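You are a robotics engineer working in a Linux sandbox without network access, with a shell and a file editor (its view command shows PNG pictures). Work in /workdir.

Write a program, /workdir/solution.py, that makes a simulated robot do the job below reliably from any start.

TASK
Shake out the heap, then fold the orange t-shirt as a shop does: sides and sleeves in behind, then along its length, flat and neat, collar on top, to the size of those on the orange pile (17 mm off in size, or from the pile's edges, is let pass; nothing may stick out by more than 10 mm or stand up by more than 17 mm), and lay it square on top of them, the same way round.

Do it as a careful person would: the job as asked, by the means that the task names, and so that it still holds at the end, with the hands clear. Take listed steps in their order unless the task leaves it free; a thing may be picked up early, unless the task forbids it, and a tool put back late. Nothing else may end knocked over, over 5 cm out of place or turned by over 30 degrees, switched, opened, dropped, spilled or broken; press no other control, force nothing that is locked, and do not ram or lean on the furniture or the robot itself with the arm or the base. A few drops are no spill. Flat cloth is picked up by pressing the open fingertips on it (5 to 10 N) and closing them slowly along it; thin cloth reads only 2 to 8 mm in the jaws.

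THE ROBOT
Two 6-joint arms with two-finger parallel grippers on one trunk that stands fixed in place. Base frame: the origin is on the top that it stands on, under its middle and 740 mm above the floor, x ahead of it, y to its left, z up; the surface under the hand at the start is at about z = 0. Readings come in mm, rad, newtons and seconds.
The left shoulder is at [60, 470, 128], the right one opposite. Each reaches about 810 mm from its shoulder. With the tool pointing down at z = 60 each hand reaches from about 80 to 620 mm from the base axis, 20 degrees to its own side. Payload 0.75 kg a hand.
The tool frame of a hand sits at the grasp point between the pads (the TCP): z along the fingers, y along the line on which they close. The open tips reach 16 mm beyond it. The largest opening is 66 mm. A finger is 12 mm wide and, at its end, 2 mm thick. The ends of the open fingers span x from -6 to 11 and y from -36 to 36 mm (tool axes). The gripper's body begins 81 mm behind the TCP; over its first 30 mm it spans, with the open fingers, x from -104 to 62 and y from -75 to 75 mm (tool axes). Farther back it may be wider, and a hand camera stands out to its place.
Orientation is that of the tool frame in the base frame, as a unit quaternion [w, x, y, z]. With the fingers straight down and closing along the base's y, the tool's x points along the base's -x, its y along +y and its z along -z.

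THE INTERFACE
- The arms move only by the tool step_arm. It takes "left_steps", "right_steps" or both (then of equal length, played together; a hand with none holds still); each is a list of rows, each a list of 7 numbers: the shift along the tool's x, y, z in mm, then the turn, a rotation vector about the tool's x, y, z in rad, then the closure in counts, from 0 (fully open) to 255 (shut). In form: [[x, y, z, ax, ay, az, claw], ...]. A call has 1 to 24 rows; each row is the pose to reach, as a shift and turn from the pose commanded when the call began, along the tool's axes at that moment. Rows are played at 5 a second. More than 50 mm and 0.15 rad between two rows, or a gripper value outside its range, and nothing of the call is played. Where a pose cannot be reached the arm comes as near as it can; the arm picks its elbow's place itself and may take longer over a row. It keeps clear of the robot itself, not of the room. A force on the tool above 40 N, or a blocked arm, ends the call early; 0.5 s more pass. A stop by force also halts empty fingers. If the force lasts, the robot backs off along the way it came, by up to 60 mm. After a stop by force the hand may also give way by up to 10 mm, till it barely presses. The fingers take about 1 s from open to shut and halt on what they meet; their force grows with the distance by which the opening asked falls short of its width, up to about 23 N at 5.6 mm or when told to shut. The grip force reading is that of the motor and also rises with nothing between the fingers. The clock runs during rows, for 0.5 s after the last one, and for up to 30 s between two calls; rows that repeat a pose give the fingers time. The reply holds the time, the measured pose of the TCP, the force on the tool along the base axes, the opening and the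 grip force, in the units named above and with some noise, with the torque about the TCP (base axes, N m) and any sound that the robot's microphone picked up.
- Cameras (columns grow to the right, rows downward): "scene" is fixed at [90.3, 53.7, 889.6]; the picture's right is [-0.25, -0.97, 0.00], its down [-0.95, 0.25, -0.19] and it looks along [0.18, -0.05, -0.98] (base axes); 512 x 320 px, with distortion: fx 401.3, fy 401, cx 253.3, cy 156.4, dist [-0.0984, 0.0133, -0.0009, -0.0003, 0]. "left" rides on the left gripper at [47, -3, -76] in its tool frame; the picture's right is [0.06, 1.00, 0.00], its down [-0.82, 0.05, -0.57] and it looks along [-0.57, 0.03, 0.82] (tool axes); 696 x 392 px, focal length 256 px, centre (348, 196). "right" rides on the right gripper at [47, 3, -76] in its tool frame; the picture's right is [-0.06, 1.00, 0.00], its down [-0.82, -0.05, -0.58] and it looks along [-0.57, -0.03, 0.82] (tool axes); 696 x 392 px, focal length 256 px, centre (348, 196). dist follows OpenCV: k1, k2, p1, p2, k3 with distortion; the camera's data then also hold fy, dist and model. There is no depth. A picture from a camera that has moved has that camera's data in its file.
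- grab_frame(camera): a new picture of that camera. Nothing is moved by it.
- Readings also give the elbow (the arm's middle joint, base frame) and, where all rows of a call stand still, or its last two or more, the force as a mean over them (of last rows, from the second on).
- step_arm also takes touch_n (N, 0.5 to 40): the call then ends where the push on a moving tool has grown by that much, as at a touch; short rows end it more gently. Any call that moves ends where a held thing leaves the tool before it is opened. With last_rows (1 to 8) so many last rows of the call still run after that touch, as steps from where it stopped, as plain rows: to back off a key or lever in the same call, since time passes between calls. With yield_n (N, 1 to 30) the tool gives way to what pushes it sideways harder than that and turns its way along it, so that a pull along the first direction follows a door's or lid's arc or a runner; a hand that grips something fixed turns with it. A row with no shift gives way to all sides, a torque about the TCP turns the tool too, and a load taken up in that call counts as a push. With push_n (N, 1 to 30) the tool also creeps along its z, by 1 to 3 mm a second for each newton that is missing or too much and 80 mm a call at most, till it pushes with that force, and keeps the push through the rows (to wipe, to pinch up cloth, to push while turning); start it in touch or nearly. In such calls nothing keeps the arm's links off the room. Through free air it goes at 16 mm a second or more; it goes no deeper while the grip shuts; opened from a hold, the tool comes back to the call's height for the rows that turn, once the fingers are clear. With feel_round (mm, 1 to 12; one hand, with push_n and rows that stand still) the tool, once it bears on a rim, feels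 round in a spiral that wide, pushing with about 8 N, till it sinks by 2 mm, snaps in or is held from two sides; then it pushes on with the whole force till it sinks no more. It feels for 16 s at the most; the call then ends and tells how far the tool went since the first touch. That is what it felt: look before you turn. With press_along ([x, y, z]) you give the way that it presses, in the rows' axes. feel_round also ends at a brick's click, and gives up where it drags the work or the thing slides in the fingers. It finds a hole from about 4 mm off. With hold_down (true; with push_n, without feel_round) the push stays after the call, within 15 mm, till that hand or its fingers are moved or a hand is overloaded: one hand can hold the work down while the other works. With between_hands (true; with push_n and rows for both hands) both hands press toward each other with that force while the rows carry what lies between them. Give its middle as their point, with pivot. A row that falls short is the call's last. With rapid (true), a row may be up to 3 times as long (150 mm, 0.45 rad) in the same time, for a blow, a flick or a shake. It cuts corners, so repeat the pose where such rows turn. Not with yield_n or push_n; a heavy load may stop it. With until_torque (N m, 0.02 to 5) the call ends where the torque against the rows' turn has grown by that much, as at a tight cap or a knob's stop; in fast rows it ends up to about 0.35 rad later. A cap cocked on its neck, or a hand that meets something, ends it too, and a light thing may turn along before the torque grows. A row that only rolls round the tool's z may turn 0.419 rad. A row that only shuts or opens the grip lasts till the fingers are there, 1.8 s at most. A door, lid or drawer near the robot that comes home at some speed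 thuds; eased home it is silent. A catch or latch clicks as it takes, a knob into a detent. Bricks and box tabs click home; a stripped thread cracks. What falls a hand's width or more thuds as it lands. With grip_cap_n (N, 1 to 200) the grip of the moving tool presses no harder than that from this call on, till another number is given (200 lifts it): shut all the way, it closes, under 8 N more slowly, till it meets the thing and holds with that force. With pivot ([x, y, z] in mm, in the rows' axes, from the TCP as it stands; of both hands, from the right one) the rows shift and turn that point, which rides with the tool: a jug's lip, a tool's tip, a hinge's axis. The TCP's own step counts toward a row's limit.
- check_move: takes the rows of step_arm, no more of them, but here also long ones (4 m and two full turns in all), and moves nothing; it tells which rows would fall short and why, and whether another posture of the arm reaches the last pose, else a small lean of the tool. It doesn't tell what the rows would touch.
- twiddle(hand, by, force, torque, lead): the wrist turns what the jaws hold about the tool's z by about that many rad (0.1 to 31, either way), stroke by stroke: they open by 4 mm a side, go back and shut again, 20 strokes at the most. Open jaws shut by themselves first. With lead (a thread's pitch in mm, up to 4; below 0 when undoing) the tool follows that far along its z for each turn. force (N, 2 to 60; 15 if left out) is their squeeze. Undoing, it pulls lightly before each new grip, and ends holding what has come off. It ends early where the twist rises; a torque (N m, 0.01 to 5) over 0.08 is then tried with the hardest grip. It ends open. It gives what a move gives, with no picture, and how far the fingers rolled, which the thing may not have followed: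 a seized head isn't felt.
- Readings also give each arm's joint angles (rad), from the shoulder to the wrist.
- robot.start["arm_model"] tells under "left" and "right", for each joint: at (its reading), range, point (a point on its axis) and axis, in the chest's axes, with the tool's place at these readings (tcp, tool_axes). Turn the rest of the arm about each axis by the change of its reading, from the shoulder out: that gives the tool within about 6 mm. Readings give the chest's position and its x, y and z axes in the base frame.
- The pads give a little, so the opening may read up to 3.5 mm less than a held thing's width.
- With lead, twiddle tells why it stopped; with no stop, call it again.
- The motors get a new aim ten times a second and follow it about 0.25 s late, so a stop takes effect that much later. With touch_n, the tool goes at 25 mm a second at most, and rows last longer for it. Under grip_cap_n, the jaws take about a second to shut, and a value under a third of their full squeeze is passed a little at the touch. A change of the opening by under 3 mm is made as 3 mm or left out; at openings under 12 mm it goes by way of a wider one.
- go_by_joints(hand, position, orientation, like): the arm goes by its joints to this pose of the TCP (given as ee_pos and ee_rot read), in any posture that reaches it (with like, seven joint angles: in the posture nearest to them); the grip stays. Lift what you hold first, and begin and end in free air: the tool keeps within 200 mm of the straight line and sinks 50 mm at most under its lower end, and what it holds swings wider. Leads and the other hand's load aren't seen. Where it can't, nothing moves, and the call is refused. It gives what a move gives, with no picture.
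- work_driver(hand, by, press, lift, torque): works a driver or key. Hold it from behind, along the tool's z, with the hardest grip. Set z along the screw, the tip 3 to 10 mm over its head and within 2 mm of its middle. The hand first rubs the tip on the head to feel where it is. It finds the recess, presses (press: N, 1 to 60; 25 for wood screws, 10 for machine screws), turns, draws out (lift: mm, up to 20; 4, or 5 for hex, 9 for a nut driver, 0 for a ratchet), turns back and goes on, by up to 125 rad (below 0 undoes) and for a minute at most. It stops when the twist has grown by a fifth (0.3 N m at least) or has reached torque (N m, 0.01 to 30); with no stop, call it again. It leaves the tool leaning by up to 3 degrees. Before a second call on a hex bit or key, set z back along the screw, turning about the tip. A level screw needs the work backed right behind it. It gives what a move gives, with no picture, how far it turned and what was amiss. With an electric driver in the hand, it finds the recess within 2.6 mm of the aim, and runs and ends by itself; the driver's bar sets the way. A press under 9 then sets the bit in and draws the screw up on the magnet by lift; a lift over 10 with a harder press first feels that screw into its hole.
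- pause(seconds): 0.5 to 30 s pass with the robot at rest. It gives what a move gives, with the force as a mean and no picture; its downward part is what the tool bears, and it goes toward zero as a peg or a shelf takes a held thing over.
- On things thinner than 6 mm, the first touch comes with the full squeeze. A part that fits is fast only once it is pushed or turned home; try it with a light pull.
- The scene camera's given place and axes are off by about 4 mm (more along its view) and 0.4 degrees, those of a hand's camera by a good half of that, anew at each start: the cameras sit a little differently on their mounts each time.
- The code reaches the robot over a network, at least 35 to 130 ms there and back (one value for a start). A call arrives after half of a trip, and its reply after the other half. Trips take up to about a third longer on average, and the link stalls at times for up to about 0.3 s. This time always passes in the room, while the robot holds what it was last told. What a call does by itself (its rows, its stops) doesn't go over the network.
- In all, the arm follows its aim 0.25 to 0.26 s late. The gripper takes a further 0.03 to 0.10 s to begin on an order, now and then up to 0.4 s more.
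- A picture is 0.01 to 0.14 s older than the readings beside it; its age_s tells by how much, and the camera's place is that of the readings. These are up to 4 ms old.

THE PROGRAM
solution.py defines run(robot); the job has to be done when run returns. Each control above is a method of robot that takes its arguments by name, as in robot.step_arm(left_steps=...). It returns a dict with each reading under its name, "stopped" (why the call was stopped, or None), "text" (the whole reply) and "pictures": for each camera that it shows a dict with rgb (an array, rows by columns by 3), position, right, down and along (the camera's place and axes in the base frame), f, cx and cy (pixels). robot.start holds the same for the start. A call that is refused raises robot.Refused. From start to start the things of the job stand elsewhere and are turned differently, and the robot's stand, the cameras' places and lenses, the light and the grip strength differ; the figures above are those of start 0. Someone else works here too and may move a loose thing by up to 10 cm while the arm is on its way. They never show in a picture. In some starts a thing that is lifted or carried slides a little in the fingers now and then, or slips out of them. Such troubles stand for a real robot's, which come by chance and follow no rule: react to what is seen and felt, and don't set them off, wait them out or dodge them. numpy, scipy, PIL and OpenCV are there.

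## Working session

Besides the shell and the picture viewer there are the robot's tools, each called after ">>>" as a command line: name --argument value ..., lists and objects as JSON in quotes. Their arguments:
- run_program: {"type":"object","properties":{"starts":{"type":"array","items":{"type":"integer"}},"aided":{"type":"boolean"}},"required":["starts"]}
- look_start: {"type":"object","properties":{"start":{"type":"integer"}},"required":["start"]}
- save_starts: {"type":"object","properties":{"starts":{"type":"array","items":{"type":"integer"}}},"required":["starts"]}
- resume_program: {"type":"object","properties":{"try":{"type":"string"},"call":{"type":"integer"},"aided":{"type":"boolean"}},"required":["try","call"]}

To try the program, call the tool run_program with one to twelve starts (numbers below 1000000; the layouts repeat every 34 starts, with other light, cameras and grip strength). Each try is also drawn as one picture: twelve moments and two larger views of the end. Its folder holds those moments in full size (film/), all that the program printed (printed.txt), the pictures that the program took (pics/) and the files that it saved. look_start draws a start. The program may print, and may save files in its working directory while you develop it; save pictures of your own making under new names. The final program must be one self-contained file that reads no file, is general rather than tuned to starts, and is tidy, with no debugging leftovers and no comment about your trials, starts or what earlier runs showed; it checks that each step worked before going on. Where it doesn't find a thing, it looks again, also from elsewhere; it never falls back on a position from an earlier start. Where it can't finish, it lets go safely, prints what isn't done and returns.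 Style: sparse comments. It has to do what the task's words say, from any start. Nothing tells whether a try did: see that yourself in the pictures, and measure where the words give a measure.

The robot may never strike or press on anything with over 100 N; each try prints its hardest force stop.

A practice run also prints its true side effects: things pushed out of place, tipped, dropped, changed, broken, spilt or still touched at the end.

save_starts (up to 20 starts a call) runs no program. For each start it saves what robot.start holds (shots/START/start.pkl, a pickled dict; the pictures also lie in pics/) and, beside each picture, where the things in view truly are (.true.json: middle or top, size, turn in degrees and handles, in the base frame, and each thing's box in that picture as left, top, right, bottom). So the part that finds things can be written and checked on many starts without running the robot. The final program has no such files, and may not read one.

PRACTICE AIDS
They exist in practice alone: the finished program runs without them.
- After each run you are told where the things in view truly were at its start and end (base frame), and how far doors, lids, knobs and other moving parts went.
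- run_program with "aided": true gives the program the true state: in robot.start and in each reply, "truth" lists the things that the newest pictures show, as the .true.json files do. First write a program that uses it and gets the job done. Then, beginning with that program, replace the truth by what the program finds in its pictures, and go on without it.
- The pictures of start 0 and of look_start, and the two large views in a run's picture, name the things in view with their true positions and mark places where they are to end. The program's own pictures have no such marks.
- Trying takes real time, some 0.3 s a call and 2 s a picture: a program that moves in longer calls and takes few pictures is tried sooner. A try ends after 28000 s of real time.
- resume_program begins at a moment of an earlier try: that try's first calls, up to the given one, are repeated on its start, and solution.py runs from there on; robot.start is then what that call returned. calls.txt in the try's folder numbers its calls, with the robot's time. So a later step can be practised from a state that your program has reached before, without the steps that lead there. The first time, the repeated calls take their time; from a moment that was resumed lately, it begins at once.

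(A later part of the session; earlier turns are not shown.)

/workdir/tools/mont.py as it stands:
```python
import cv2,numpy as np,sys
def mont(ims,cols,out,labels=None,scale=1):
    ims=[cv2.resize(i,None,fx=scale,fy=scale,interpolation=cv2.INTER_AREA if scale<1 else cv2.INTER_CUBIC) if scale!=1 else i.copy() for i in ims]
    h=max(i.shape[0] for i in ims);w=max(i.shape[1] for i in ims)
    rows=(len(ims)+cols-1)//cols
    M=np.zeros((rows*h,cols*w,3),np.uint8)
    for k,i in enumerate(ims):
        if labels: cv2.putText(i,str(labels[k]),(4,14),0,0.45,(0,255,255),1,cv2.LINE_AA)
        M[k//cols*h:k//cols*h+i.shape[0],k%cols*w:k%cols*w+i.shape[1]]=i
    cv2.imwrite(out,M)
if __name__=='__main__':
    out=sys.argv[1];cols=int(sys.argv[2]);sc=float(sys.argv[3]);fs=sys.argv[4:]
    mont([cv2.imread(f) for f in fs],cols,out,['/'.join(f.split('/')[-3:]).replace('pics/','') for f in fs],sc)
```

```bash
cd /workdir; sed -n 300,520p g/f_job.py
```

```text
            self.offset.update(self.sight(self.room.best({"right": fold_site(path[-1], site.facing, z).ways()})))
        edge, depth = self.grab(view, {"right": site}, 22)["right"]
        (s, t), R = F.of(edge - self.offset["right"]), self.cmd["right"].R
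        legs = [{"right": self.aim("right", xyz(G.at(s + depth, t) + self.offset["right"], z + 22), spin("ZY", G.yaw - F.yaw, 0) @ R)} for G in path]
        self.move(*legs)
        self.settle({"right": xyz(legs[-1]["right"].tip, z + 12)})
        snap(self, "towed", "right")  # DEBUG
        self.release({"right": -path[-1].u}, 44, 30)
        return path[-1]

    def bring_round(self, F):
        """Tows the folded shirt to where both hands reach its shoulders. Gives a frame in its middle."""
        turn, pull, turn_on = (a.ravel() for a in np.meshgrid(np.arange(-1.6, 1.7, 0.2), np.arange(0, 200, 30), np.arange(-1.2, 1.3, 0.3)))
        effort = 10 * (abs(turn) + abs(turn_on)) + 0.06 * pull
        sites = self.shoulder_sites(vec(70, 210), vec(-70, 210), Y)
        lifted = {h: leanings(xyz(s.edge - 110 * Y, 270), edge_tool(-math.pi / 2, s.facing, 0, 0.45), 0.3, 0.9) for h, s in sites.items()}
        corners, hand = [(s, t) for s in (-15, 110, 220) for t in (-92, 92)] + [(-30, 0)], {"right": leanings(vec(0, 20, 20), tool(0))}
        for _ in range(3):
            view, F, length, width = self.measure(F, 60, 15)
            tag("stack")  # DEBUG
            bend = F.towed(turn, pull)
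            end = bend.towed(turn_on)
            cost = self.cost(end, corners, sites) + self.cost(end, [], lifted, weight=0.5)
            cost += (effort > 0.1) * (25 + effort + 0.5 * sum(self.cost(G, corners, hand) for G in (F.towed(turn / 2), bend, end)))
            k = cost.argmin()
            log("stack", round(length), round(width), F.origin.round(), round(F.yaw, 2), "tow", round(turn[k], 1), pull[k], round(turn_on[k], 1), "cost", round(cost[k]), "to", end.origin[k].round())  # DEBUG
            if effort[k] < 0.1:
                break
            F = self.tow(view, F, turn[k], pull[k], turn_on[k]).moved(length / 2)
        else:
            return F
        return F.moved(length / 2)

    def sight(self, poses):
        """Holds the empty hands over these poses at the pile; gives by how much each hand's camera sees it shifted."""
        pile = self.room.pile
        self.hover({h: P.but(grip=OPEN) for h, P in poses.items()}, 34)
        shifts = {}
        for h, P in poses.items():
            near = pile.at(*np.clip(pile.of(P.tip[:2]), -PILE[::-1] / 2, PILE[::-1] / 2))
            shifts[h] = fit_pile(Picture(self.picture(h)), pile, near)[0].at(*pile.of(near)) - near
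        self.rise(poses)
        log("    sight", {h: (poses[h].tip.round().tolist(), shifts[h].round().tolist()) for h in poses})  # DEBUG
        return shifts

    def landing(self, facings):
        """Finds a frame to lay the shirt down in, as near its place on the pile as both hands get, and tries it empty.

        Gives the frame, the poses in which the laying begins and ends, and each hand's offset there."""
        room, ends, starts = self.room, {}, {}
        skew, pitch, lean = (a.ravel() for a in np.meshgrid((-0.2, 0, 0.2), np.arange(0.25, 1.1, 0.2), (0, 0.3, 0.55, 0.8)))
        for h, k in facings.items():
            ends[h] = (np.tile((-70 * k, 186, PILE_TOP + 12), (len(skew), 1)), edge_tool(skew - math.pi / 2, -k, lean, pitch),
                       20 * abs(skew) + 15 * abs(pitch - 0.45) + 20 * abs(lean - VAR["lay"]))
            starts[h] = leanings(vec(-70 * k, 0, 245), edge_tool(-math.pi / 2, -k, 0.2, 0.45), 0.15, 1.5, 10)
        turn, pull = (a.ravel() for a in np.meshgrid(np.linspace(-0.9, 0.9, 13), np.arange(0, 241, 20)))
        frames, via = self.place(LENGTH).towed(turn, -pull), [(0, 0, 40)]
        cost = room.strain(ends, frames, via).min((-1, -2)) + room.strain(starts, frames, ()).min((-1, -2))
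        cost += 0.5 * room.strain({h: (tips + (0, 50, 15), R, 0 * c) for h, (tips, R, c) in ends.items()}, frames, ()).min((-1, -2))
        effort = 0.15 * pull + 40 * abs(turn)
        cost += (effort > 0.1) * (45 + effort + sum((10 - room.free(frames.at(215, t))).clip(0) for t in (-92, 0, 92)))
        for _ in range(4):
            k = cost.argmin()
            log("landing short", round(turn[k], 2), pull[k], "cost", round(cost[k]))  # DEBUG
            F = Frame(frames.origin[k], frames.yaw[k])
            first, last = (room.best({h: F.ways(w) for h, w in ways.items()}, via=by) for ways, by in ((starts, ()), (ends, via)))
            try:
                return F, first, last, self.sight(last)
            except Failed:
                self.rise(HANDS)
                cost[effort <= effort[k] + 4] = np.inf
        raise Failed("the hands do not reach the pile together")

    def place(self, length):
        """The frame of a folded shirt that lies square on the pile."""
        return Frame(self.room.pile.at(0, 5 - length / 2), self.room.pile.yaw - math.pi / 2)

    def transfer(self, F):
        """Lifts the folded shirt by shoulders and hem together and lays it face up on the pile. Gives its frame there and its length."""
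        self.find_pile(self.room.pile)
        G, first, last, shifts = self.landing({h: s.facing for h, s in self.shoulder_sites(X, X, Y).items()})
        view, F, length, width = self.measure(F, 60, 15)
        tag("ready")  # DEBUG
        sites = self.shoulder_sites(*self.corners(view, F, length - 75, 1, VAR["inset"]), F.u)
        log("ready", round(length), round(width), [np.round(F.of(s.edge)).tolist() for s in sites.values()])  # DEBUG
        grips = self.grab(view, sites, 45)
        held = {h: F.of(edge - depth * F.u - self.offset[h]) for h, (edge, depth) in grips.items()}
        hang, G = np.mean([s for s, _ in held.values()]), G.moved((LENGTH - length) / 2)
        self.move(*[{h: self.aim(h, xyz(P.tip[:2] - s * F.u, z), P.R) for h, P in self.cmd.items()} for s, z in ((40, 130), (110, hang + 85))])
        snap(self, "lifted")  # DEBUG
        start, end = (self.room.surface(G.at(s, 0)) for s in (20, hang))

        def laying(k, z):
            return {h: self.aim(h, xyz(G.at(s - (hang + VAR["run"]) * (1 - k**0.8), -t - np.sign(t)) + shifts[h], z),
                                first[h].toward(last[h], k).R) for h, (s, t) in held.items()}

        self.move(*self.swing(self.cmd, laying(0.4, hang + 85)), laying(0, hang + 80))
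        snap(self, "hung", *HANDS)  # DEBUG
        self.move(laying(0, start + hang + 8))
        self.settle({h: self.cmd[h].tip for h in HANDS})
        self.laid = True
        self.move(*[laying(k, (start + hang) * (1 - k) + (end + 20) * k) for k in np.linspace(0.06, 0.96, 10)])
        self.settle({h: P.tip for h, P in laying(1, end + 12).items()})
        snap(self, "landed", *HANDS)  # DEBUG
        self.release({h: G.u for h in HANDS}, VAR["open"], 60)
        return G, length, width

    def swing(self, start, end):
        """Legs that carry and turn the two hands together, as if they held a stick."""
        (a, p), (b, q) = (((P["left"].tip + P["right"].tip) / 2, (P["left"].tip - P["right"].tip)[:2] / 2) for P in (start, end))
        turn, legs = wrap(angle_of(q) - angle_of(p)), []
        for k in (0.2, 0.4, 0.6, 0.8):
            half = unit(turned(p, k * turn)) * (norm(p) + k * (norm(q) - norm(p)))
            legs.append({h: self.aim(h, a + k * (b - a) + SIDE[h] * xyz(half, 0), start[h].toward(end[h], k).R) for h in HANDS})
        return legs + [end]

    def inspect(self):
        """Looks at the pile from above. Gives the outline of all that lies there, as if it were seen by the scene camera."""
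        self.park()
        snap(self, "laid")  # DEBUG
        point, pile = self.from_above
        picture = self.overhead("right", point)
        outline = seen(Map([picture], PILE_TOP + 12).outline(pile.origin, 380), "the pile")
        seen_at = outline
        for _ in range(3):
            outline = picture.lifted(seen_at, PILE_TOP + 12, self.room.surface(self.room.pile.at(*pile.of(outline)))[:, None] + 12)
        return self.room.pile.at(*pile.of(outline))

    def nudge(self, point, inward, by):
        """Pushes an edge that stands out over the pile inward with the open fingers; False if the hand has no room for it."""
        tips, R, cost = Site(point, inward, depth=-8, z=PILE_TOP - 4, skew=0.2).ways()
        ways = {"right": (np.concatenate([tips, tips]), np.concatenate([R, R * (-1, -1, 1)]), np.concatenate([cost, cost + 3]))}
        via = [xyz(by * inward, 0), xyz(-14 * inward, 0), xyz(-14 * inward, 60)]
        if self.room.strain(ways, via=via).min() > 35:
            return False
        pose = self.room.best(ways, via=via)["right"].but(grip=OPEN)
        self.hover({"right": pose.but(by=xyz(-14 * inward, 0))}, 50)
        pile = self.room.pile
        shift = fit_pile(Picture(self.picture("right")), pile, point)[0].at(*pile.of(point)) - point
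        log("nudge", np.round(pile.of(point)), round(by), "shift", shift.round())  # DEBUG
        for s in (-14, by):
            tip = pose.tip + xyz(shift + s * inward, 0)
            self.move({"right": Pose(tip, pose.R, OPEN), "n": 3})
            self.settle({"right": tip})
        self.picture("right")  # DEBUG
        self.move({"right": self.cmd["right"].but(by=xyz(-16 * inward, 10))})
        self.rise(["right"])
        return True

    def square_up(self, F, length, width):
        """Tows the shirt home if it was laid short, then pats in what stands out. Gives how far anything still does."""
        pile, home = self.room.pile, self.place(length)
        outline = self.inspect()
        if norm(F.origin - home.origin) > 8:
            G = fit_overhang(outline, pile, F, length, width)
            log("overhang", np.round(F.of(G.origin)), round(G.yaw - F.yaw, 2))  # DEBUG
            away = G.at(AXLE, 0) - home.at(AXLE, 0)
            turn = np.clip(wrap(angle_of(away) - angle_of(G.u)), -0.3, 0.3) * (norm(away) > 25)
            self.tow(None, G, turn, max(away @ turned(G.u, turn), 0), wrap(home.yaw - G.yaw - turn), PILE_TOP)
            outline = self.inspect()
        for attempt in range(VAR["nudges"] + 1):
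            ways = (pile.u, pile.v, -pile.u, -pile.v)
            over = np.array([(outline - pile.at(0, 5)) @ d - size / 2 for d, size in zip(ways, (*FOLDED[::-1],) * 2)])
            most = over.max(1)
            log("over", most.round())  # DEBUG
            by = np.minimum(most, (most - np.roll(most, 2)) / 2 + 2)
            k = by.argmax()
            if most.max() < 8 or by[k] < 6 or attempt == VAR["nudges"]:
                break
            along = np.clip(np.mean((outline[over[k] > most[k] - 6] - pile.origin) @ left_of(ways[k])), -50, 50)
            middle = pile.at(0, 5) + (FOLDED[1 - k % 2] / 2 + most[k]) * ways[k]
            if not any(self.nudge(middle + a * left_of(ways[k]), -ways[k], by[k]) for a in (along, 0, -60, 60)):
                break
            outline = self.inspect()
        self.park()
        snap(self, "end")  # DEBUG
        return most.max()

    def put_down(self):
        """Lowers whatever the hands hold, lets go of it and clears them away."""
        hands, self.holding = [h for h in self.holding if self.opening(h) >= 1.2], set()
        low = {h: self.aim(h, xyz(self.cmd[h].tip, min(self.cmd[h].tip[2], 95)), self.cmd[h].R) for h in hands}
        if low:
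            self.go(self.room.apart(low))
        self.go({**{h: self.cmd[h].but(grip=OPEN) for h in HANDS}, "n": 3})
        self.rise(HANDS)
        with contextlib.suppress(Failed):
            self.park()


def run(robot):
    job = Job(robot)
    begin(robot, job)  # DEBUG
    try:
        job.survey()
        job.plan()
    except Failed as trouble:
        print(f"Nothing is done: {trouble}.")
        return
    for _ in range(VAR["rounds"]):
        try:
            job.shake_out()
            job.spread()
            strip = job.second_fold(*job.first_fold())
            job.square_up(*job.transfer(job.bring_round(job.third_fold(strip))))
            return
        except (Failed, robot.Refused) as trouble:
            print(f"Trouble: {trouble}.")
            log("TROUBLE", trouble)  # DEBUG
            job.put_down()
            if job.now["time"] > 100:  # DEBUG
                break  # DEBUG
            if job.laid:
                break
    print("Not done: the shirt does not lie neatly folded on the pile.")
```

```bash
cd /workdir; cat g/b_see.py g/c_find.py; cat tools/grid.py tools/endv.py tools/after.py
```

```text
def project(cam, P):
    P = P - cam["position"]
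    z = np.maximum(P @ cam["along"], 1e-3)
    x, y = P @ cam["right"] / z, P @ cam["down"] / z
    if cam.get("dist") is not None:
        k1, k2, p1, p2, k3 = cam["dist"]
        r2 = np.minimum(x * x + y * y, 2.0)
        g = 1 + r2 * (k1 + r2 * (k2 + r2 * k3))
        x, y = x * g + 2 * p1 * x * y + p2 * (r2 + 2 * x * x), y * g + p1 * (r2 + 2 * y * y) + 2 * p2 * x * y
    return np.stack([cam["f"] * x + cam["cx"], cam.get("fy", cam["f"]) * y + cam["cy"]], -1)


def patch(centre, radius, res=2.0, yaw=0.0):
    """A square grid of table points; its first index runs along `yaw`, its second to the left of that."""
    k = np.arange(-radius, radius + res / 2, res)
    return centre + k[:, None, None] * heading(yaw) + k[None, :, None] * left_of(heading(yaw))


def depth_in(P, centre, yaw, size):
    """How far points lie inside a rectangle; negative outside it."""
    d = heading(yaw)
    a, b = size[0] / 2 - abs((P - centre) @ d), size[1] / 2 - abs((P - centre) @ left_of(d))
    return np.where((a < 0) & (b < 0), -np.hypot(a, b), np.minimum(a, b))


def climb(score, start, steps, rounds=5):
    """Pattern search for the maximum of `score`."""
    x, best = np.array(start, float), score(np.array(start, float))
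    for steps in np.multiply.outer(0.5 ** np.arange(rounds), np.diag(steps)):
        for _ in range(12):
            value, y = max(((score(x + s), x + s) for s in (*steps, *-steps)), key=lambda o: o[0])
            if value <= best:
                break
            best, x = value, y
    return x, best


class Picture:
    """A camera picture sorted into layers: +1 where orange (or blue), -1 where not, 0 where the robot hides it."""

    def __init__(self, cam):
        self.cam = cam
        rgb = cv2.GaussianBlur(cam["rgb"].astype(np.float32), (0, 0), 0.7) + 3
        warm, bright = np.log(rgb[..., 0] / rgb[..., 2]), rgb.max(-1)
        light = np.percentile(bright, 85)
        plain = (bright > 0.45 * light) & (warm > -0.25) & (warm < 0.5)
        warm -= np.median(warm[plain]) if plain.sum() > 500 else 0.1
        orange, blue = np.clip((warm - 0.45) / 0.25, -1, 1), np.clip((-warm - 0.25) / 0.12, -1, 1)
        dark = (bright < 0.36 * light) & (orange < 0.5) & ((blue < 0.5) | (bright < 0.2 * light))
        dark = cv2.dilate(cv2.morphologyEx(dark.astype(np.uint8), cv2.MORPH_OPEN, np.ones((3, 3))), np.ones((5, 5)))
        seen = 1 - dark.astype(np.float32)
        self.layers = {"orange": orange * seen, "blue": blue * seen, "seen": seen, "light": np.log(rgb[..., 0])}

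    def at(self, P, z, layer="orange"):
        uv = project(self.cam, np.concatenate([P, np.full(P.shape[:-1] + (1,), z)], -1)).clip(-9, 9999).astype(np.float32)
        uv = uv.reshape(-1, P.shape[-2] if P.ndim > 1 else 1, 2)
        return cv2.remap(self.layers[layer], uv, None, cv2.INTER_LINEAR).reshape(P.shape[:-1])

    def lifted(self, P, z, to):
        """Where the sight lines to points at height z pass the height `to`."""
        eye = self.cam["position"]
        return eye[:2] + (P - eye[:2]) * (eye[2] - to) / (eye[2] - z)


class Map:
    """Pictures read as one map at height z: +1 on the shirt, -1 off it, 0 where none shows it."""

    def __init__(self, pictures, z=4.0, pile=None):
        self.pictures, self.z, self.pile = list(pictures), z, pile

    def at(self, P, layer="orange"):
        found, unseen = np.zeros(P.shape[:-1], np.float32), np.ones(P.shape[:-1], bool)
        for picture in self.pictures:
            value, seen = picture.at(P, self.z, layer), picture.at(P, self.z, "seen") > 0.99
            if self.pile and layer == "orange":
                size = (self.pile.origin, self.pile.yaw, PILE + 30)
                value[np.maximum(depth_in(P, *size), depth_in(picture.lifted(P, self.z, PILE_TOP), *size)) > 0] = -1
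            found[unseen & seen] = value[unseen & seen]
            unseen &= ~seen
        return found

    def add(self, picture, centre):
        """Adds a hand's picture, its camera turned so that it agrees with the others round `centre`."""
        P, cam = patch(centre, 200, 5.0), picture.cam
        known = self.at(P)

        def agreement(turn):
            Q = Rotation.from_rotvec(turn).as_matrix()
            picture.cam = {**cam, **{k: Q @ cam[k] for k in ("right", "down", "along")}}
            return (picture.at(P, self.z) * known - abs(picture.at(P, self.z) * known)).sum() - 3e3 * turn @ turn

        agreement(climb(agreement, (0, 0, 0), (0.04, 0.04, 0.04))[0])
        self.pictures.append(picture)

    def shows(self, P):
        return self.at(P, "seen") > 0.5

    def rim(self, inside, out, far=120):
        """Where the cloth ends on the way from `inside` along `out`; None if that is not seen."""
        s = self.at(inside + np.arange(0, far, 1.0)[:, None] * out)
        off = np.flatnonzero(np.convolve(s < -0.3, np.ones(6), "valid") == 6)
        on = np.flatnonzero(s[:off[0]] > 0.2) if len(off) else []
        if not len(on) or off[0] - on[-1] > 8:
            return None
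        return inside + (on[-1] + off[0]) / 2 * out

    def edge(self, inside, out, half, far=120):
        """A straight piece of outline as (point, outward normal), sought across +-half; None if not seen."""
        along = left_of(out)
        found = [self.rim(inside + s * along, out, far) for s in np.linspace(-half, half, 21)]
        found = np.array([p - inside for p in found if p is not None]).reshape(-1, 2)
        if len(found) < 8:
            return None
        s, d = found @ along, found @ out
        i, j = np.triu_indices(len(s), 3)
        slope = np.median((d[j] - d[i]) / (s[j] - s[i]))
        return inside + np.median(d - slope * s) * out, unit(out - slope * along)

    def outline(self, centre, radius, res=1.5):
        """The outline of the largest piece of cloth round `centre`; None if there is none."""
        mask = cv2.morphologyEx((self.at(patch(centre, radius, res)) > 0).astype(np.uint8), cv2.MORPH_OPEN, np.ones((3, 3)))
        largest = max(cv2.findContours(mask, cv2.RETR_EXTERNAL, cv2.CHAIN_APPROX_NONE)[0], key=cv2.contourArea, default=None)
        if largest is None or cv2.contourArea(largest) * res**2 < 2500:
            return None
        return largest[:, 0, ::-1] * res - radius + centre


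def meet(a, b):
    return np.linalg.solve(np.array([a[1], b[1]]), [a[0] @ a[1], b[0] @ b[1]])


def shift_between(wide, close, centre, guess, reach=34, radius=70):
    """How far from its place in `wide` the outline round `centre` lies in `close`."""
    near = patch(centre, radius)
    known = (wide.at(near) * np.exp(-norm(near - centre) ** 2 / (2 * 36.0**2))).astype(np.float32)
    shifts, best = patch(vec(0, 0), reach), (-np.inf, guess)
    for yaw in (0, -0.05, 0.05, -0.1, 0.1):
        seen = close.at(patch(centre + guess, radius + reach, yaw=yaw))
        fit = cv2.matchTemplate(seen, known, cv2.TM_CCORR) - cv2.matchTemplate(abs(seen), abs(known), cv2.TM_CCORR)
        fit = fit / (abs(known).sum() + 1) - 2e-5 * norm(shifts) ** 2 - 0.6 * yaw**2
        k = np.unravel_index(fit.argmax(), fit.shape)
        if fit[k] > best[0]:
            best = fit[k], guess + turned(shifts[k], yaw)
    return best[1]


def follow(before, after, F, guess):
    """Where the end of cloth at the origin of F has gone from one map to the next."""
    s, t = np.meshgrid(np.arange(-150, 40, 3.0), np.arange(-130, 131, 3.0))
    known = before.at(F.at(s, t))

    def score(x):
        both = known * after.at(guess.moved(x[0], x[1], x[2] / 100).at(s, t))
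        return (both - abs(both)).sum() - 0.02 * (x * x) @ (1, 1, 30)

    x = climb(score, (0, 0, 0), (12, 12, 6))[0]
    return guess.moved(x[0], x[1], x[2] / 100)


def find_limit(picture):
    """How far ahead the table reaches and whether a wall stands there; None if that is not seen."""
    xs = np.arange(400, 800, 2.0)
    P = np.stack(np.meshgrid(xs, np.arange(-420, 420, 6.0), indexing="ij"), -1)
    bare = (picture.at(P, 0) < -0.99) & (picture.at(P, 0, "blue") < -0.5)
    slope = np.diff(picture.at(P, 0, "light"), axis=0)
    light = np.cumsum([np.median(s[m]) if m.sum() > 5 else 0 for s, m in zip(slope, bare[1:] & bare[:-1])])
    fallen = np.flatnonzero(light[:-18] - light[18:] > 0.15)
    if not len(fallen):
        return None
    k = fallen[0] + 18
    low = k + np.argmin(light[k:k + 12])
    if light[k - 6] - light[k] > 0.12 and light[low:low + 12].max() - light[low] < 0.06:
        return xs[k], False
    return xs[low], True


def spot_pile(pictures):
    """A rough place for the pile, by the blue board under it; None if no board is in view."""
    P, T = patch(vec(200, 0), 700, 6.0), patch(vec(0, 0), 198, 6.0)
    view = Map(pictures, 15)
    orange, blue = view.at(P), view.at(P, "blue")
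    bare = ((orange < 0) & (blue < 0)).astype(np.float32)
    if (blue > 0.5).sum() < 25:
        return None
    best = (0, None)
    for yaw in np.arange(0, math.pi, 0.13):
        board, shirts = (np.clip(depth_in(T, 0, yaw, size) / 6 + 0.5, 0, 1).astype(np.float32) for size in (BOARD, PILE))
        rim, middle, wrong = (cv2.matchTemplate(a, b, cv2.TM_CCORR) for a, b in (
            (blue.clip(0), 2 * board - 3 * shirts), (orange.clip(0), shirts), (bare, board)))
        fit = np.minimum(rim + 0.3 * middle, 4 * np.minimum(rim, middle)) - wrong
        k = np.unravel_index(fit.argmax(), fit.shape)
        if fit[k] > best[0]:
            best = fit[k], Frame(P[k[0] + 33, k[1] + 33], yaw)
    return best[1]


def fit_pile(picture, guess, near=None, trust=1.0):
    """The pile's frame that best explains its silhouette, all round or close to one point, and the share of it seen."""
    P = patch(guess.origin, 200, 2.5) if near is None else patch(near, 110, 2.0)
    P = P[abs(depth_in(picture.lifted(P, 30, 30), guess.origin, guess.yaw, PILE)) < 60]
    weight = 1.0 if near is None else np.exp(-norm(P - near) ** 2 / (2 * 55.0**2))
    seen, levels = picture.at(P[None], 30)[0] * weight, [picture.lifted(P, 30, z) for z in (19, 41)]
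    pivot = guess.origin if near is None else near

    def frame(x):
        return Frame(pivot + x[:2] + turned(guess.origin - pivot, x[2] / 100), guess.yaw + x[2] / 100)

    def score(x):
        F = frame(x)
        depth = np.maximum(*(depth_in(Q, F.origin, F.yaw, PILE) for Q in levels))
        return seen @ np.clip(depth / 4, -1, 1) - 0.02 * trust * (x * x) @ (1, 1, 3)

    F = frame(climb(score, (0, 0, 0), (8, 8, 6))[0])
    rim = abs(depth_in(P, F.origin, F.yaw, PILE)) < 12
    return F, float((picture.at(P[None], 30, "seen")[0][rim] > 0.5).mean()) if rim.any() else 0.0


def toward_collar(picture, pile):
    """The pile's frame with v toward the collar, which is the end that shows dark lines."""
    lines = []
    for F in (pile, Frame(pile.origin, wrap(pile.yaw + math.pi))):
        P = patch(F.at(0, 60), 36, 1.5, F.yaw)
        light = picture.at(P, PILE_TOP, "light")
        light = cv2.GaussianBlur(light, (0, 0), 1.5) - cv2.GaussianBlur(light, (0, 0), 5)
        cloth = cv2.erode(picture.at(P, PILE_TOP), np.ones((17, 17))) > 0.5
        lines.append((light[cloth].std() if cloth.mean() > 0.2 else 0.015, F))
    log("collar lines", [round(float(v), 4) for v, _ in lines])  # DEBUG
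    return max(lines, key=lambda o: o[0])[1]


def farthest_ends(outline):
    hull = cv2.convexHull(outline.astype(np.float32))[:, 0].astype(float)
    i, j = np.unravel_index(norm(hull[:, None] - hull).argmax(), (len(hull),) * 2)
    return hull[i], hull[j]


def corner(view, tip, radius=32):
    """The middle of the cloth round a corner of its outline."""
    P = patch(tip, radius)
    P = P[(view.at(P) > 0) & (norm(P - tip) < radius)]
    return P.mean(0) if len(P) else tip


def fit_shirt(view, guess):
    """The frame (origin in the middle of the hem) that fits the shirt's far half, and how well, up to 1."""
    line = np.array([(0, 0), HEM, ARMPIT, CUFF_LOW, CUFF, SEAM, COLLAR])
    marks, signs = [], []
    for a, b, weight in zip(line, line[1:], (0.7, 1, 0.3, 0.3, 0.5, 1)):
        along = a + np.arange(0, 1, 6 / norm(b - a))[:, None] * (b - a)
        for off in (-26, -14, -5, 5, 14, 26):
            marks.append(along + off * left_of(unit(b - a)))
            signs.append(np.full(len(along), -weight * np.sign(off)))
    marks, signs = np.concatenate(marks), np.concatenate(signs)
    middle = guess.at(200, 120)

    def frame(x):
        return Frame(middle + x[:2] + turned(guess.origin - middle, x[2] / 200), guess.yaw + x[2] / 200)

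    def score(x):
        return view.at(frame(x).at(*marks.T)) @ signs / abs(signs).sum()

    starts = sorted(itertools.product(range(-100, 101, 25), range(-100, 101, 25), range(-120, 121, 30)), key=lambda x: -score(vec(*x)))
    x, fit = max((climb(score, x, (10, 10, 10), 4) for x in starts[:4]), key=lambda o: o[1])
    return frame(x), fit


def collar_point(outline, F, t):
    """The point of the collar that stands out most, looked for about `t` from the frame's axis."""
    s, across = F.of(outline)
    return outline[np.argmax(np.where(abs(across - t) < 32, s + 0.05 * across, -1e9))]


def neckline(view, point, F):
    """How clearly the deep neckline of the shirt's front runs from the collar's far point."""
    best = 0.0
    for skew, depth in itertools.product((-0.15, 0, 0.15), (56, 64, 72)):
        G = Frame(point, F.yaw + skew)
        r, a = np.meshgrid(np.linspace(0.65, 1.4, 26), np.linspace(0.4, 1.15, 16))
        P = G.at(-depth * r * np.sin(a), 56 * (r * np.cos(a) - 1))
        light = cv2.blur(view.at(P, "light"), (3, 3))
        for k in range(9, 16):
            dip = np.minimum(light[:, k - 7:k - 3].max(1), light[:, k + 4:k + 8].max(1)) - light[:, k]
            best = max(best, np.percentile(dip, 25))
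    return best


def fit_overhang(outline, pile, F, length, width):
    """The frame, near F, of the folded shirt that makes the part of this outline which lies off the pile."""
    points = outline[depth_in(outline, pile.origin, pile.yaw, FOLDED) < -12]

    def score(x):
        s, t = F.moved(x[0], x[1]).towed(x[2] / 100).of(points)
        top = length - np.interp(abs(t), (0, 55, 92), (16, 0, 18))
        return -np.minimum(abs(np.minimum(top - s, width / 2 - abs(t))), 12).sum() - 0.5 * x @ x

    x = climb(score, (0, 0, 0), (8, 8, 6))[0]
    return F.moved(x[0], x[1]).towed(x[2] / 100)
import sys; sys.path.insert(0,'/workdir/tools')
from geo import *; from mont import mont; import glib
# grid.py '016_*' 'tag,tag#1,tag#-1' x0 x1 y0 y1 res cols [z]: tagged scene pictures, in the mirrored world
want=sys.argv[2].split(','); a=[float(v) for v in sys.argv[3:]];ims=[];lab=[]
for d in glib.runs(sys.argv[1]):
    T=glib.tags(d)
    for t in want:
        t,_,n=t.partition('#');ks=[x for x in T if x[0]==t]
        if ks and len(ks)>int(n or 0):
            _,f,tr=ks[int(n or 0)];c=glib.cam(f,glib.mirrored(d))
            ims.append(top(c,c['rgb'][...,::-1].copy(),a[6] if len(a)>6 else 0,*a[:5])); lab.append(d.split('start')[-1]+' '+t+' '+tr.split('top ')[-1])
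mont(ims,int(a[5]),'/workdir/view/a.png',lab)
import sys; sys.path.insert(0,'/workdir/tools')
from mont import mont; import glib,cv2,glob,numpy as np
S=glib.build()
# endv.py pat tags cols: pictures in the true pile's frame (collar up), at z
def pile(d,which=-1):
    P=[t for r in glib.data(d) for t in (r.get('truth') or []) if t['name'].startswith('folded') and t['centre'][2]>30]
    p=P[which];return S.Frame(p['centre'][:2],np.radians(p['yaw']+90))
def view(c,F,z,r=190,res=1.0,box=True):
    k=np.arange(r,-r,-res);T,Sx=np.meshgrid(k,k,indexing='ij');P=F.at(Sx,T)
    uv=S.project(c,np.concatenate([P,np.full(P.shape[:-1]+(1,),z)],-1)).astype(np.float32)
    im=cv2.remap(c['rgb'][...,::-1].copy(),uv,None,cv2.INTER_CUBIC)
    if box:
        for (a,b),col in (((94.5,114.5),(0,255,0)),):
            cv2.rectangle(im,(int((r-a)/res),int((r-b)/res)),(int((r+a)/res),int((r+b)/res)),col,1)
    return im
if __name__=='__main__':
    ims=[];lab=[]
    for d in glib.runs(sys.argv[1]):
        T=glib.tags(d)
        if not any(x[0]=='laid' for x in T): continue
        F=pile(d);n=d.split('start')[-1]
        for t in sys.argv[2].split(','):
            if t=='over':
                f=sorted(glob.glob(d+'/pics/*_'+('left' if glib.mirrored(d) else 'right')+'.png'))[-1];tr=T[-1][2]
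            else:
                x=[x for x in T if x[0]==t]
                if not x: continue
                _,f,tr=x[-1]
            ims.append(view(glib.cam(f),F,65));lab.append(n+' '+t+' '+tr.split('top ')[-1])
    mont(ims,int(sys.argv[3]),'/workdir/view/a.png',lab)
import sys; sys.path.insert(0,'/workdir/tools')
from mont import mont; import glib,cv2,glob
# after.py pat tag k0,k1,.. cols scale: the k-th pictures after a tagged scene picture
ims=[];lab=[]
for d in glib.runs(sys.argv[1]):
    fs=sorted(glob.glob(d+'/pics/*.png'));x=[x for x in glib.tags(d) if x[0]==sys.argv[2]]
    if not x: continue
    i=fs.index(x[-1][1])
    for k in map(int,sys.argv[3].split(',')):
        if i+k<len(fs): ims.append(cv2.resize(cv2.imread(fs[i+k]),(696,392)));lab.append(d.split('start')[-1]+' '+fs[i+k].split('/')[-1])
mont(ims,int(sys.argv[4]),'/workdir/view/a.png',lab,float(sys.argv[5]))
```

```bash
cd /workdir; for d in runs/020_*; do echo "#### $d"; grep -E "^(VAR|room|pile|fit|neckline|line|hem corner|strip|drag|stack|landing|ready|overhang|over|nudge|TROUBLE)" $d/log.txt | cut -c1-170; done
```

```text
#### runs/020_start102
VAR {'width': 60, 'lean': 0.3, 'scoop': 10, 'inset': 23, 'run': 15, 'lay': 0.55, 'open': 40, 'cuff': 0, 'roll': 58, 'nudges': 2, 'rounds': 2}
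pile hand [ 104. -254.] -0.033 scene [  95. -262.] -0.097 0.95
room 646.0 True mirrored False
fit 0.87 [ 264. -166.] -0.13
neckline 0.0501
line -59 collar 107 length 404
fit 0.92 [285. -73.] 0.01
neckline 0.0
hem corner 257 cuff 338
strip 435 186
drag 190 moved [-194.63336021   13.        ] 0.015
stack 222 192 [301. -58.] 0.05 tow 0.2 0 0.3 cost 35 to [374. -36.]
stack 224 192 [377. -45.] 0.51 tow -0.0 0 0.0 cost 7 to [377. -45.]
pile hand [ 103. -260.] -0.078 scene [  92. -264.] -0.134 0.97
landing short -0.0 0 cost 11
ready 224 192 [[202.0, 72.0], [205.0, -72.0]]
over [-2. -6. 13. -3.]
#### runs/020_start103
VAR {'width': 60, 'lean': 0.3, 'scoop': 10, 'inset': 23, 'run': 15, 'lay': 0.55, 'open': 40, 'cuff': 0, 'roll': 58, 'nudges': 2, 'rounds': 2}
pile hand [ 342. -300.] -2.774 scene [ 346. -296.] -2.8 1.0
room 550.0 False mirrored True
fit 0.81 [ 229. -136.] 0.0
neckline 0.0134
line -55 collar 116 length 396
fit 0.88 [296. -82.] 0.03
neckline 0.0042
line -55 collar 112 length 398
fit 0.9 [304. -96.] 0.05
neckline 0.0
hem corner 264 cuff 333
strip 430 185
drag 170 moved [-174.60266431    3.        ] 0.022
stack 222 195 [288. -63.] 0.02 tow -0.8 30 -0.3 cost 39 to [127.  -2.]
stack 223 189 [130. -10.] -1.04 tow -0.0 0 0.0 cost 5 to [130. -10.]
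pile hand [ 342. -300.] -2.774 scene [ 346. -296.] -2.8 1.0
landing short -0.0 0 cost 24
ready 224 189 [[214.0, 72.0], [198.0, -71.0]]
over [  9. -11.   7.   8.]
nudge [   9. -117.] 8 shift [11. -6.]
over [  9. -11.   7.   8.]
nudge [   5. -117.] 8 shift [ 9. -4.]
over [ 10. -11.   5.   7.]
#### runs/020_start104
VAR {'width': 60, 'lean': 0.3, 'scoop': 25, 'inset': 23, 'run': 15, 'lay': 0.8, 'open': 40, 'cuff': 20, 'roll': 58, 'nudges': 2, 'rounds': 2}
pile hand [  34. -260.] -0.04 scene [  10. -240.] -0.037 0.84
room 590.0 True mirrored False
fit 0.65 [ 237. -135.] 0.02
neckline 0.031
line -64 collar 112 length 370
fit 0.86 [264. -84.] 0.04
neckline 0.0072
hem corner 262 cuff 322
strip 426 184
drag 190 moved [-197.55074393    9.        ] -0.019
stack 235 192 [251. -85.] -0.01 tow 0.4 0 0.0 cost 34 to [311. -74.]
stack 235 190 [317. -75.] 0.38 tow -0.0 0 0.0 cost 7 to [317. -75.]
pile hand [  34. -262.] -0.048 scene [  12. -240.] -0.025 0.85
landing short -0.0 0 cost 12
ready 235 189 [[224.0, 71.0], [217.0, -71.0]]
over [ -4. -19.  27.  13.]
nudge [-121.  -38.] 17 shift [ -2. -17.]
TROUBLE an arm did not get where it should
#### runs/020_start105
VAR {'width': 60, 'lean': 0.5, 'scoop': 10, 'inset': 23, 'run': -10, 'lay': 0.55, 'open': 26, 'cuff': 0, 'roll': 58, 'nudges': 2, 'rounds': 2}
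pile hand [ 138. -190.] 0.156 scene [ 138. -204.] 0.138 0.58
room 740.0 True mirrored False
fit 0.81 [268. -76.] 0.1
neckline 0.0511
line -55 collar 120 length 395
fit 0.89 [250. -44.] -0.16
neckline 0.0
hem corner 259 cuff 321
strip 430 180
drag 190 moved [-200.85440135  -18.        ] 0.034
stack 221 188 [234. -36.] -0.15 tow 0.8 30 0.0 cost 42 to [369. -30.]
stack 225 189 [370. -37.] 0.61 tow -0.0 0 0.0 cost 10 to [370. -37.]
pile hand [ 140. -206.] 0.149 scene [ 140. -216.] 0.081 0.58
landing short -0.0 0 cost 2
ready 225 189 [[204.0, 73.0], [212.0, -72.0]]
over [ 21. -13.   0.  -7.]
nudge [116. -36.] 12 shift [ 6. 11.]
over [ 22. -13.   0.  -7.]
nudge [116. -38.] 13 shift [ 4. 10.]
over [ 22. -13.   0.  -7.]
#### runs/020_start107
VAR {'width': 60, 'lean': 0.3, 'scoop': 25, 'inset': 23, 'run': -10, 'lay': 0.55, 'open': 26, 'cuff': 20, 'roll': 58, 'nudges': 2, 'rounds': 2}
pile hand [ 343. -223.] 2.764 scene [ 342. -242.] 2.708 1.0
room 548.0 False mirrored True
fit 0.81 [ 276. -100.] 0.07
neckline 0.245
line -55 collar 121 length 397
fit 0.85 [282. -76.] -0.07
neckline 0.0298
line -55 collar 115 length 397
fit 0.87 [288. -70.] -0.03
neckline 0.0
hem corner 273 cuff 315
strip 431 196
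drag 170 moved [-177.11684803   13.        ] -0.015
stack 223 202 [301. -31.] 0.02 tow -1.0 30 -0.3 cost 41 to [124.  63.]
stack 231 200 [131.  64.] -1.3 tow -0.0 0 0.0 cost 1 to [131.  64.]
pile hand [ 343. -222.] 2.764 scene [ 342. -242.] 2.708 1.0
landing short -0.0 0 cost 44
ready 231 200 [[208.0, 79.0], [203.0, -79.0]]
over [ -2.  12.  80. -15.]
nudge [-175.  -44.] 43 shift [12. 46.]
over [ -2.  13.  78. -18.]
nudge [-173.  -34.] 42 shift [ 3. 55.]
over [ -2.  13.  80. -17.]
#### runs/020_start110
VAR {'width': 60, 'lean': 0.15, 'scoop': 0, 'inset': 23, 'run': 15, 'lay': 0.55, 'open': 26, 'cuff': 20, 'roll': 58, 'nudges': 2, 'rounds': 2}
pile hand [ -28. -202.] -0.033 scene [ -22. -232.] -0.033 0.73
room 550.0 True mirrored False
fit 0.78 [ 233. -187.] -0.17
neckline 0.0368
line -50 collar 98 length 384
fit 0.91 [243. -83.] 0.43
neckline 0.004
hem corner 258 cuff 319
strip 429 182
drag 230 moved [-238.73533991    7.        ] -0.008
stack 224 195 [ 251. -113.] 0.39 tow -0.0 0 0.0 cost 13 to [ 251. -113.]
pile hand [ -28. -201.] -0.029 scene [ -23. -232.] -0.033 0.74
landing short -0.0 0 cost 24
ready 224 195 [[207.0, 73.0], [202.0, -74.0]]
over [-12.   3.  22.  -7.]
nudge [-116.  -30.] 19 shift [-6. 10.]
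over [-12.   4.  14.  -8.]
nudge [-109.    6.] 14 shift [ 4. 11.]
TROUBLE an arm did not get where it should
#### runs/020_start113
VAR {'width': 60, 'lean': 0.5, 'scoop': 25, 'inset': 23, 'run': 30, 'lay': 0.8, 'open': 26, 'cuff': 20, 'roll': 58, 'nudges': 2, 'rounds': 2}
pile hand [ 178. -192.] -0.088 scene [ 179. -208.] -0.069 1.0
room 748.0 True mirrored False
fit 0.89 [282. -82.] -0.14
neckline 0.0441
line -61 collar 109 length 412
fit 0.92 [296. -58.] -0.03
neckline 0.0
hem corner 261 cuff 323
strip 434 197
drag 150 moved [-153.32269181    6.        ] -0.034
stack 217 200 [302.   3.] -0.04 tow -0.0 30 0.9 cost 42 to [425.  27.]
stack 223 200 [424.  23.] 0.74 tow -0.0 0 0.0 cost 20 to [424.  23.]
pile hand [ 178. -193.] -0.084 scene [ 179. -208.] -0.073 1.0
landing short -0.0 0 cost 8
ready 223 199 [[201.0, 75.0], [212.0, -75.0]]
over [ 68. -12.  -1.  -0.]
nudge [163. -18.] 37 shift [0. 0.]
over [ 65. -12.   1.  -0.]
nudge [159. -17.] 34 shift [ 0. -0.]
over [ 67. -12.   1.  -0.]
#### runs/020_start114
VAR {'width': 60, 'lean': 0.15, 'scoop': 10, 'inset': 23, 'run': 15, 'lay': 0.55, 'open': 26, 'cuff': 0, 'roll': 58, 'nudges': 2, 'rounds': 2}
pile hand [ 332. -250.] 3.028 scene [ 328. -250.] 3.061 1.0
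room 556.0 False mirrored True
fit 0.75 [ 237. -123.] -0.03
neckline 0.0
line -55 collar 132 length 397
fit 0.86 [293. -77.] -0.03
neckline 0.0042
line -55 collar 117 length 403
fit 0.88 [291. -65.] -0.01
neckline 0.0
hem corner 250 cuff 340
strip 436 187
drag 190 moved [-196.42786763   24.        ] -0.019
stack 219 197 [315. -57.] 0.04 tow -0.8 30 -0.3 cost 39 to [153.   1.]
stack 219 190 [152.  -3.] -1.03 tow -0.0 0 0.0 cost 1 to [152.  -3.]
pile hand [ 332. -250.] 3.028 scene [ 328. -250.] 3.061 1.0
landing short -0.0 0 cost 21
ready 219 190 [[211.0, 72.0], [201.0, -72.0]]
over [ -2.  35.  36. -18.]
nudge [-50. 155.] 28 shift [-34. -13.]
over [ -2.  35.  36. -18.]
nudge [-50. 155.] 29 shift [-34. -13.]
over [ -2.  35.  36. -18.]
#### runs/020_start119
VAR {'width': 60, 'lean': 0.3, 'scoop': 0, 'inset': 23, 'run': -10, 'lay': 0.8, 'open': 40, 'cuff': 0, 'roll': 58, 'nudges': 2, 'rounds': 2}
pile hand [ 146. -201.] -0.449 scene [ 159. -230.] -0.438 0.8
room 740.0 True mirrored False
fit 0.86 [273. -73.] 0.14
neckline 0.0342
line -55 collar 117 length 397
fit 0.87 [300. -72.] -0.05
neckline 0.0094
hem corner 257 cuff 334
strip 430 189
drag 190 moved [-187.15309783   12.        ] -0.015
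stack 218 195 [307. -48.] -0.03 tow 0.6 0 0.0 cost 36 to [396. -24.]
stack 221 195 [400. -32.] 0.51 tow -0.0 0 0.0 cost 11 to [400. -32.]
pile hand [ 146. -203.] -0.449 scene [ 158. -232.] -0.434 0.8
landing short -0.0 0 cost 28
ready 221 194 [[203.0, 76.0], [203.0, -76.0]]
over [22. -8. -7. -0.]
nudge [116. -45.] 16 shift [4. 8.]
over [22. -9. -7.  0.]
nudge [116. -45.] 16 shift [3. 8.]
over [21. -9. -7.  0.]
#### runs/020_start123
VAR {'width': 60, 'lean': 0.3, 'scoop': 10, 'inset': 23, 'run': 15, 'lay': 0.55, 'open': 40, 'cuff': 0, 'roll': 58, 'nudges': 2, 'rounds': 2}
pile hand [ 308. -363.] 2.73 scene [ 313. -376.] 2.79 1.0
room 554.0 False mirrored True
fit 0.81 [ 278. -163.] -0.05
neckline 0.0
line -55 collar 118 length 394
fit 0.85 [293. -70.] -0.02
neckline 0.0289
line -55 collar 119 length 393
fit 0.83 [277. -71.] -0.12
neckline 0.0
hem corner 237 cuff 343
strip 427 181
drag 190 moved [-189.29786511   12.        ] -0.056
stack 221 195 [293. -58.] -0.06 tow -0.8 30 -0.3 cost 39 to [137.  15.]
stack 223 192 [141.  14.] -1.15 tow -0.0 0 0.0 cost 3 to [141.  14.]
pile hand [ 310. -362.] 2.726 scene [ 313. -376.] 2.79 1.0
landing short -0.15 200 cost 97
ready 224 192 [[219.0, 72.0], [204.0, -73.0]]
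TROUBLE the shirt slipped out of a hand
#### runs/020_start124
VAR {'width': 60, 'lean': 0.5, 'scoop': 10, 'inset': 23, 'run': 30, 'lay': 0.8, 'open': 40, 'cuff': 20, 'roll': 58, 'nudges': 2, 'rounds': 2}
pile hand [ 326. -127.] -2.908 scene [ 328. -137.] -2.912 1.0
room 544.0 False mirrored True
fit 0.57 [196.  -4.] -0.04
neckline 0.0
line -55 collar 120 length 337
fit 0.62 [194.  78.] -0.07
neckline 0.0
line -55 collar 134 length 331
fit 0.66 [165.  75.] -0.35
neckline 0.0045
hem corner 230 cuff 283
strip 387 202
drag 250 moved [-245.57432562  -24.        ] 0.0
stack 238 221 [119.   9.] -0.38 tow -0.4 0 -0.3 cost 54 to [39. 80.]
TROUBLE an arm did not get where it should
#### runs/020_start126
VAR {'width': 60, 'lean': 0.3, 'scoop': 10, 'inset': 23, 'run': 15, 'lay': 0.55, 'open': 40, 'cuff': 20, 'roll': 58, 'nudges': 2, 'rounds': 2}
pile hand [-102. -253.] 0.339 scene [ -93. -232.] 0.331 1.0
room 494.0 True mirrored False
fit 0.84 [ 193. -127.] -0.13
neckline 0.0309
line -55 collar 118 length 402
fit 0.88 [194. -61.] 0.23
neckline 0.0037
hem corner 266 cuff 331
strip 433 176
drag 150 moved [-158.02757146    6.        ] -0.008
stack 216 182 [171. -11.] 0.26 tow 0.8 120 0.0 cost 41 to [371.   5.]
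stack 224 185 [390.  -7.] 0.99 tow -0.0 0 0.0 cost 1 to [390.  -7.]
pile hand [-101. -253.] 0.339 scene [ -93. -232.] 0.331 1.0
landing short -0.0 100 cost 71
ready 224 184 [[220.0, 71.0], [205.0, -71.0]]
overhang [-12.   2.] -0.01
TROUBLE the fingers did not get the cloth
```

```bash
cd /workdir; python3 tools/endv.py '020_*' 'landed,laid,over' 6
```

```text
(no output)
```

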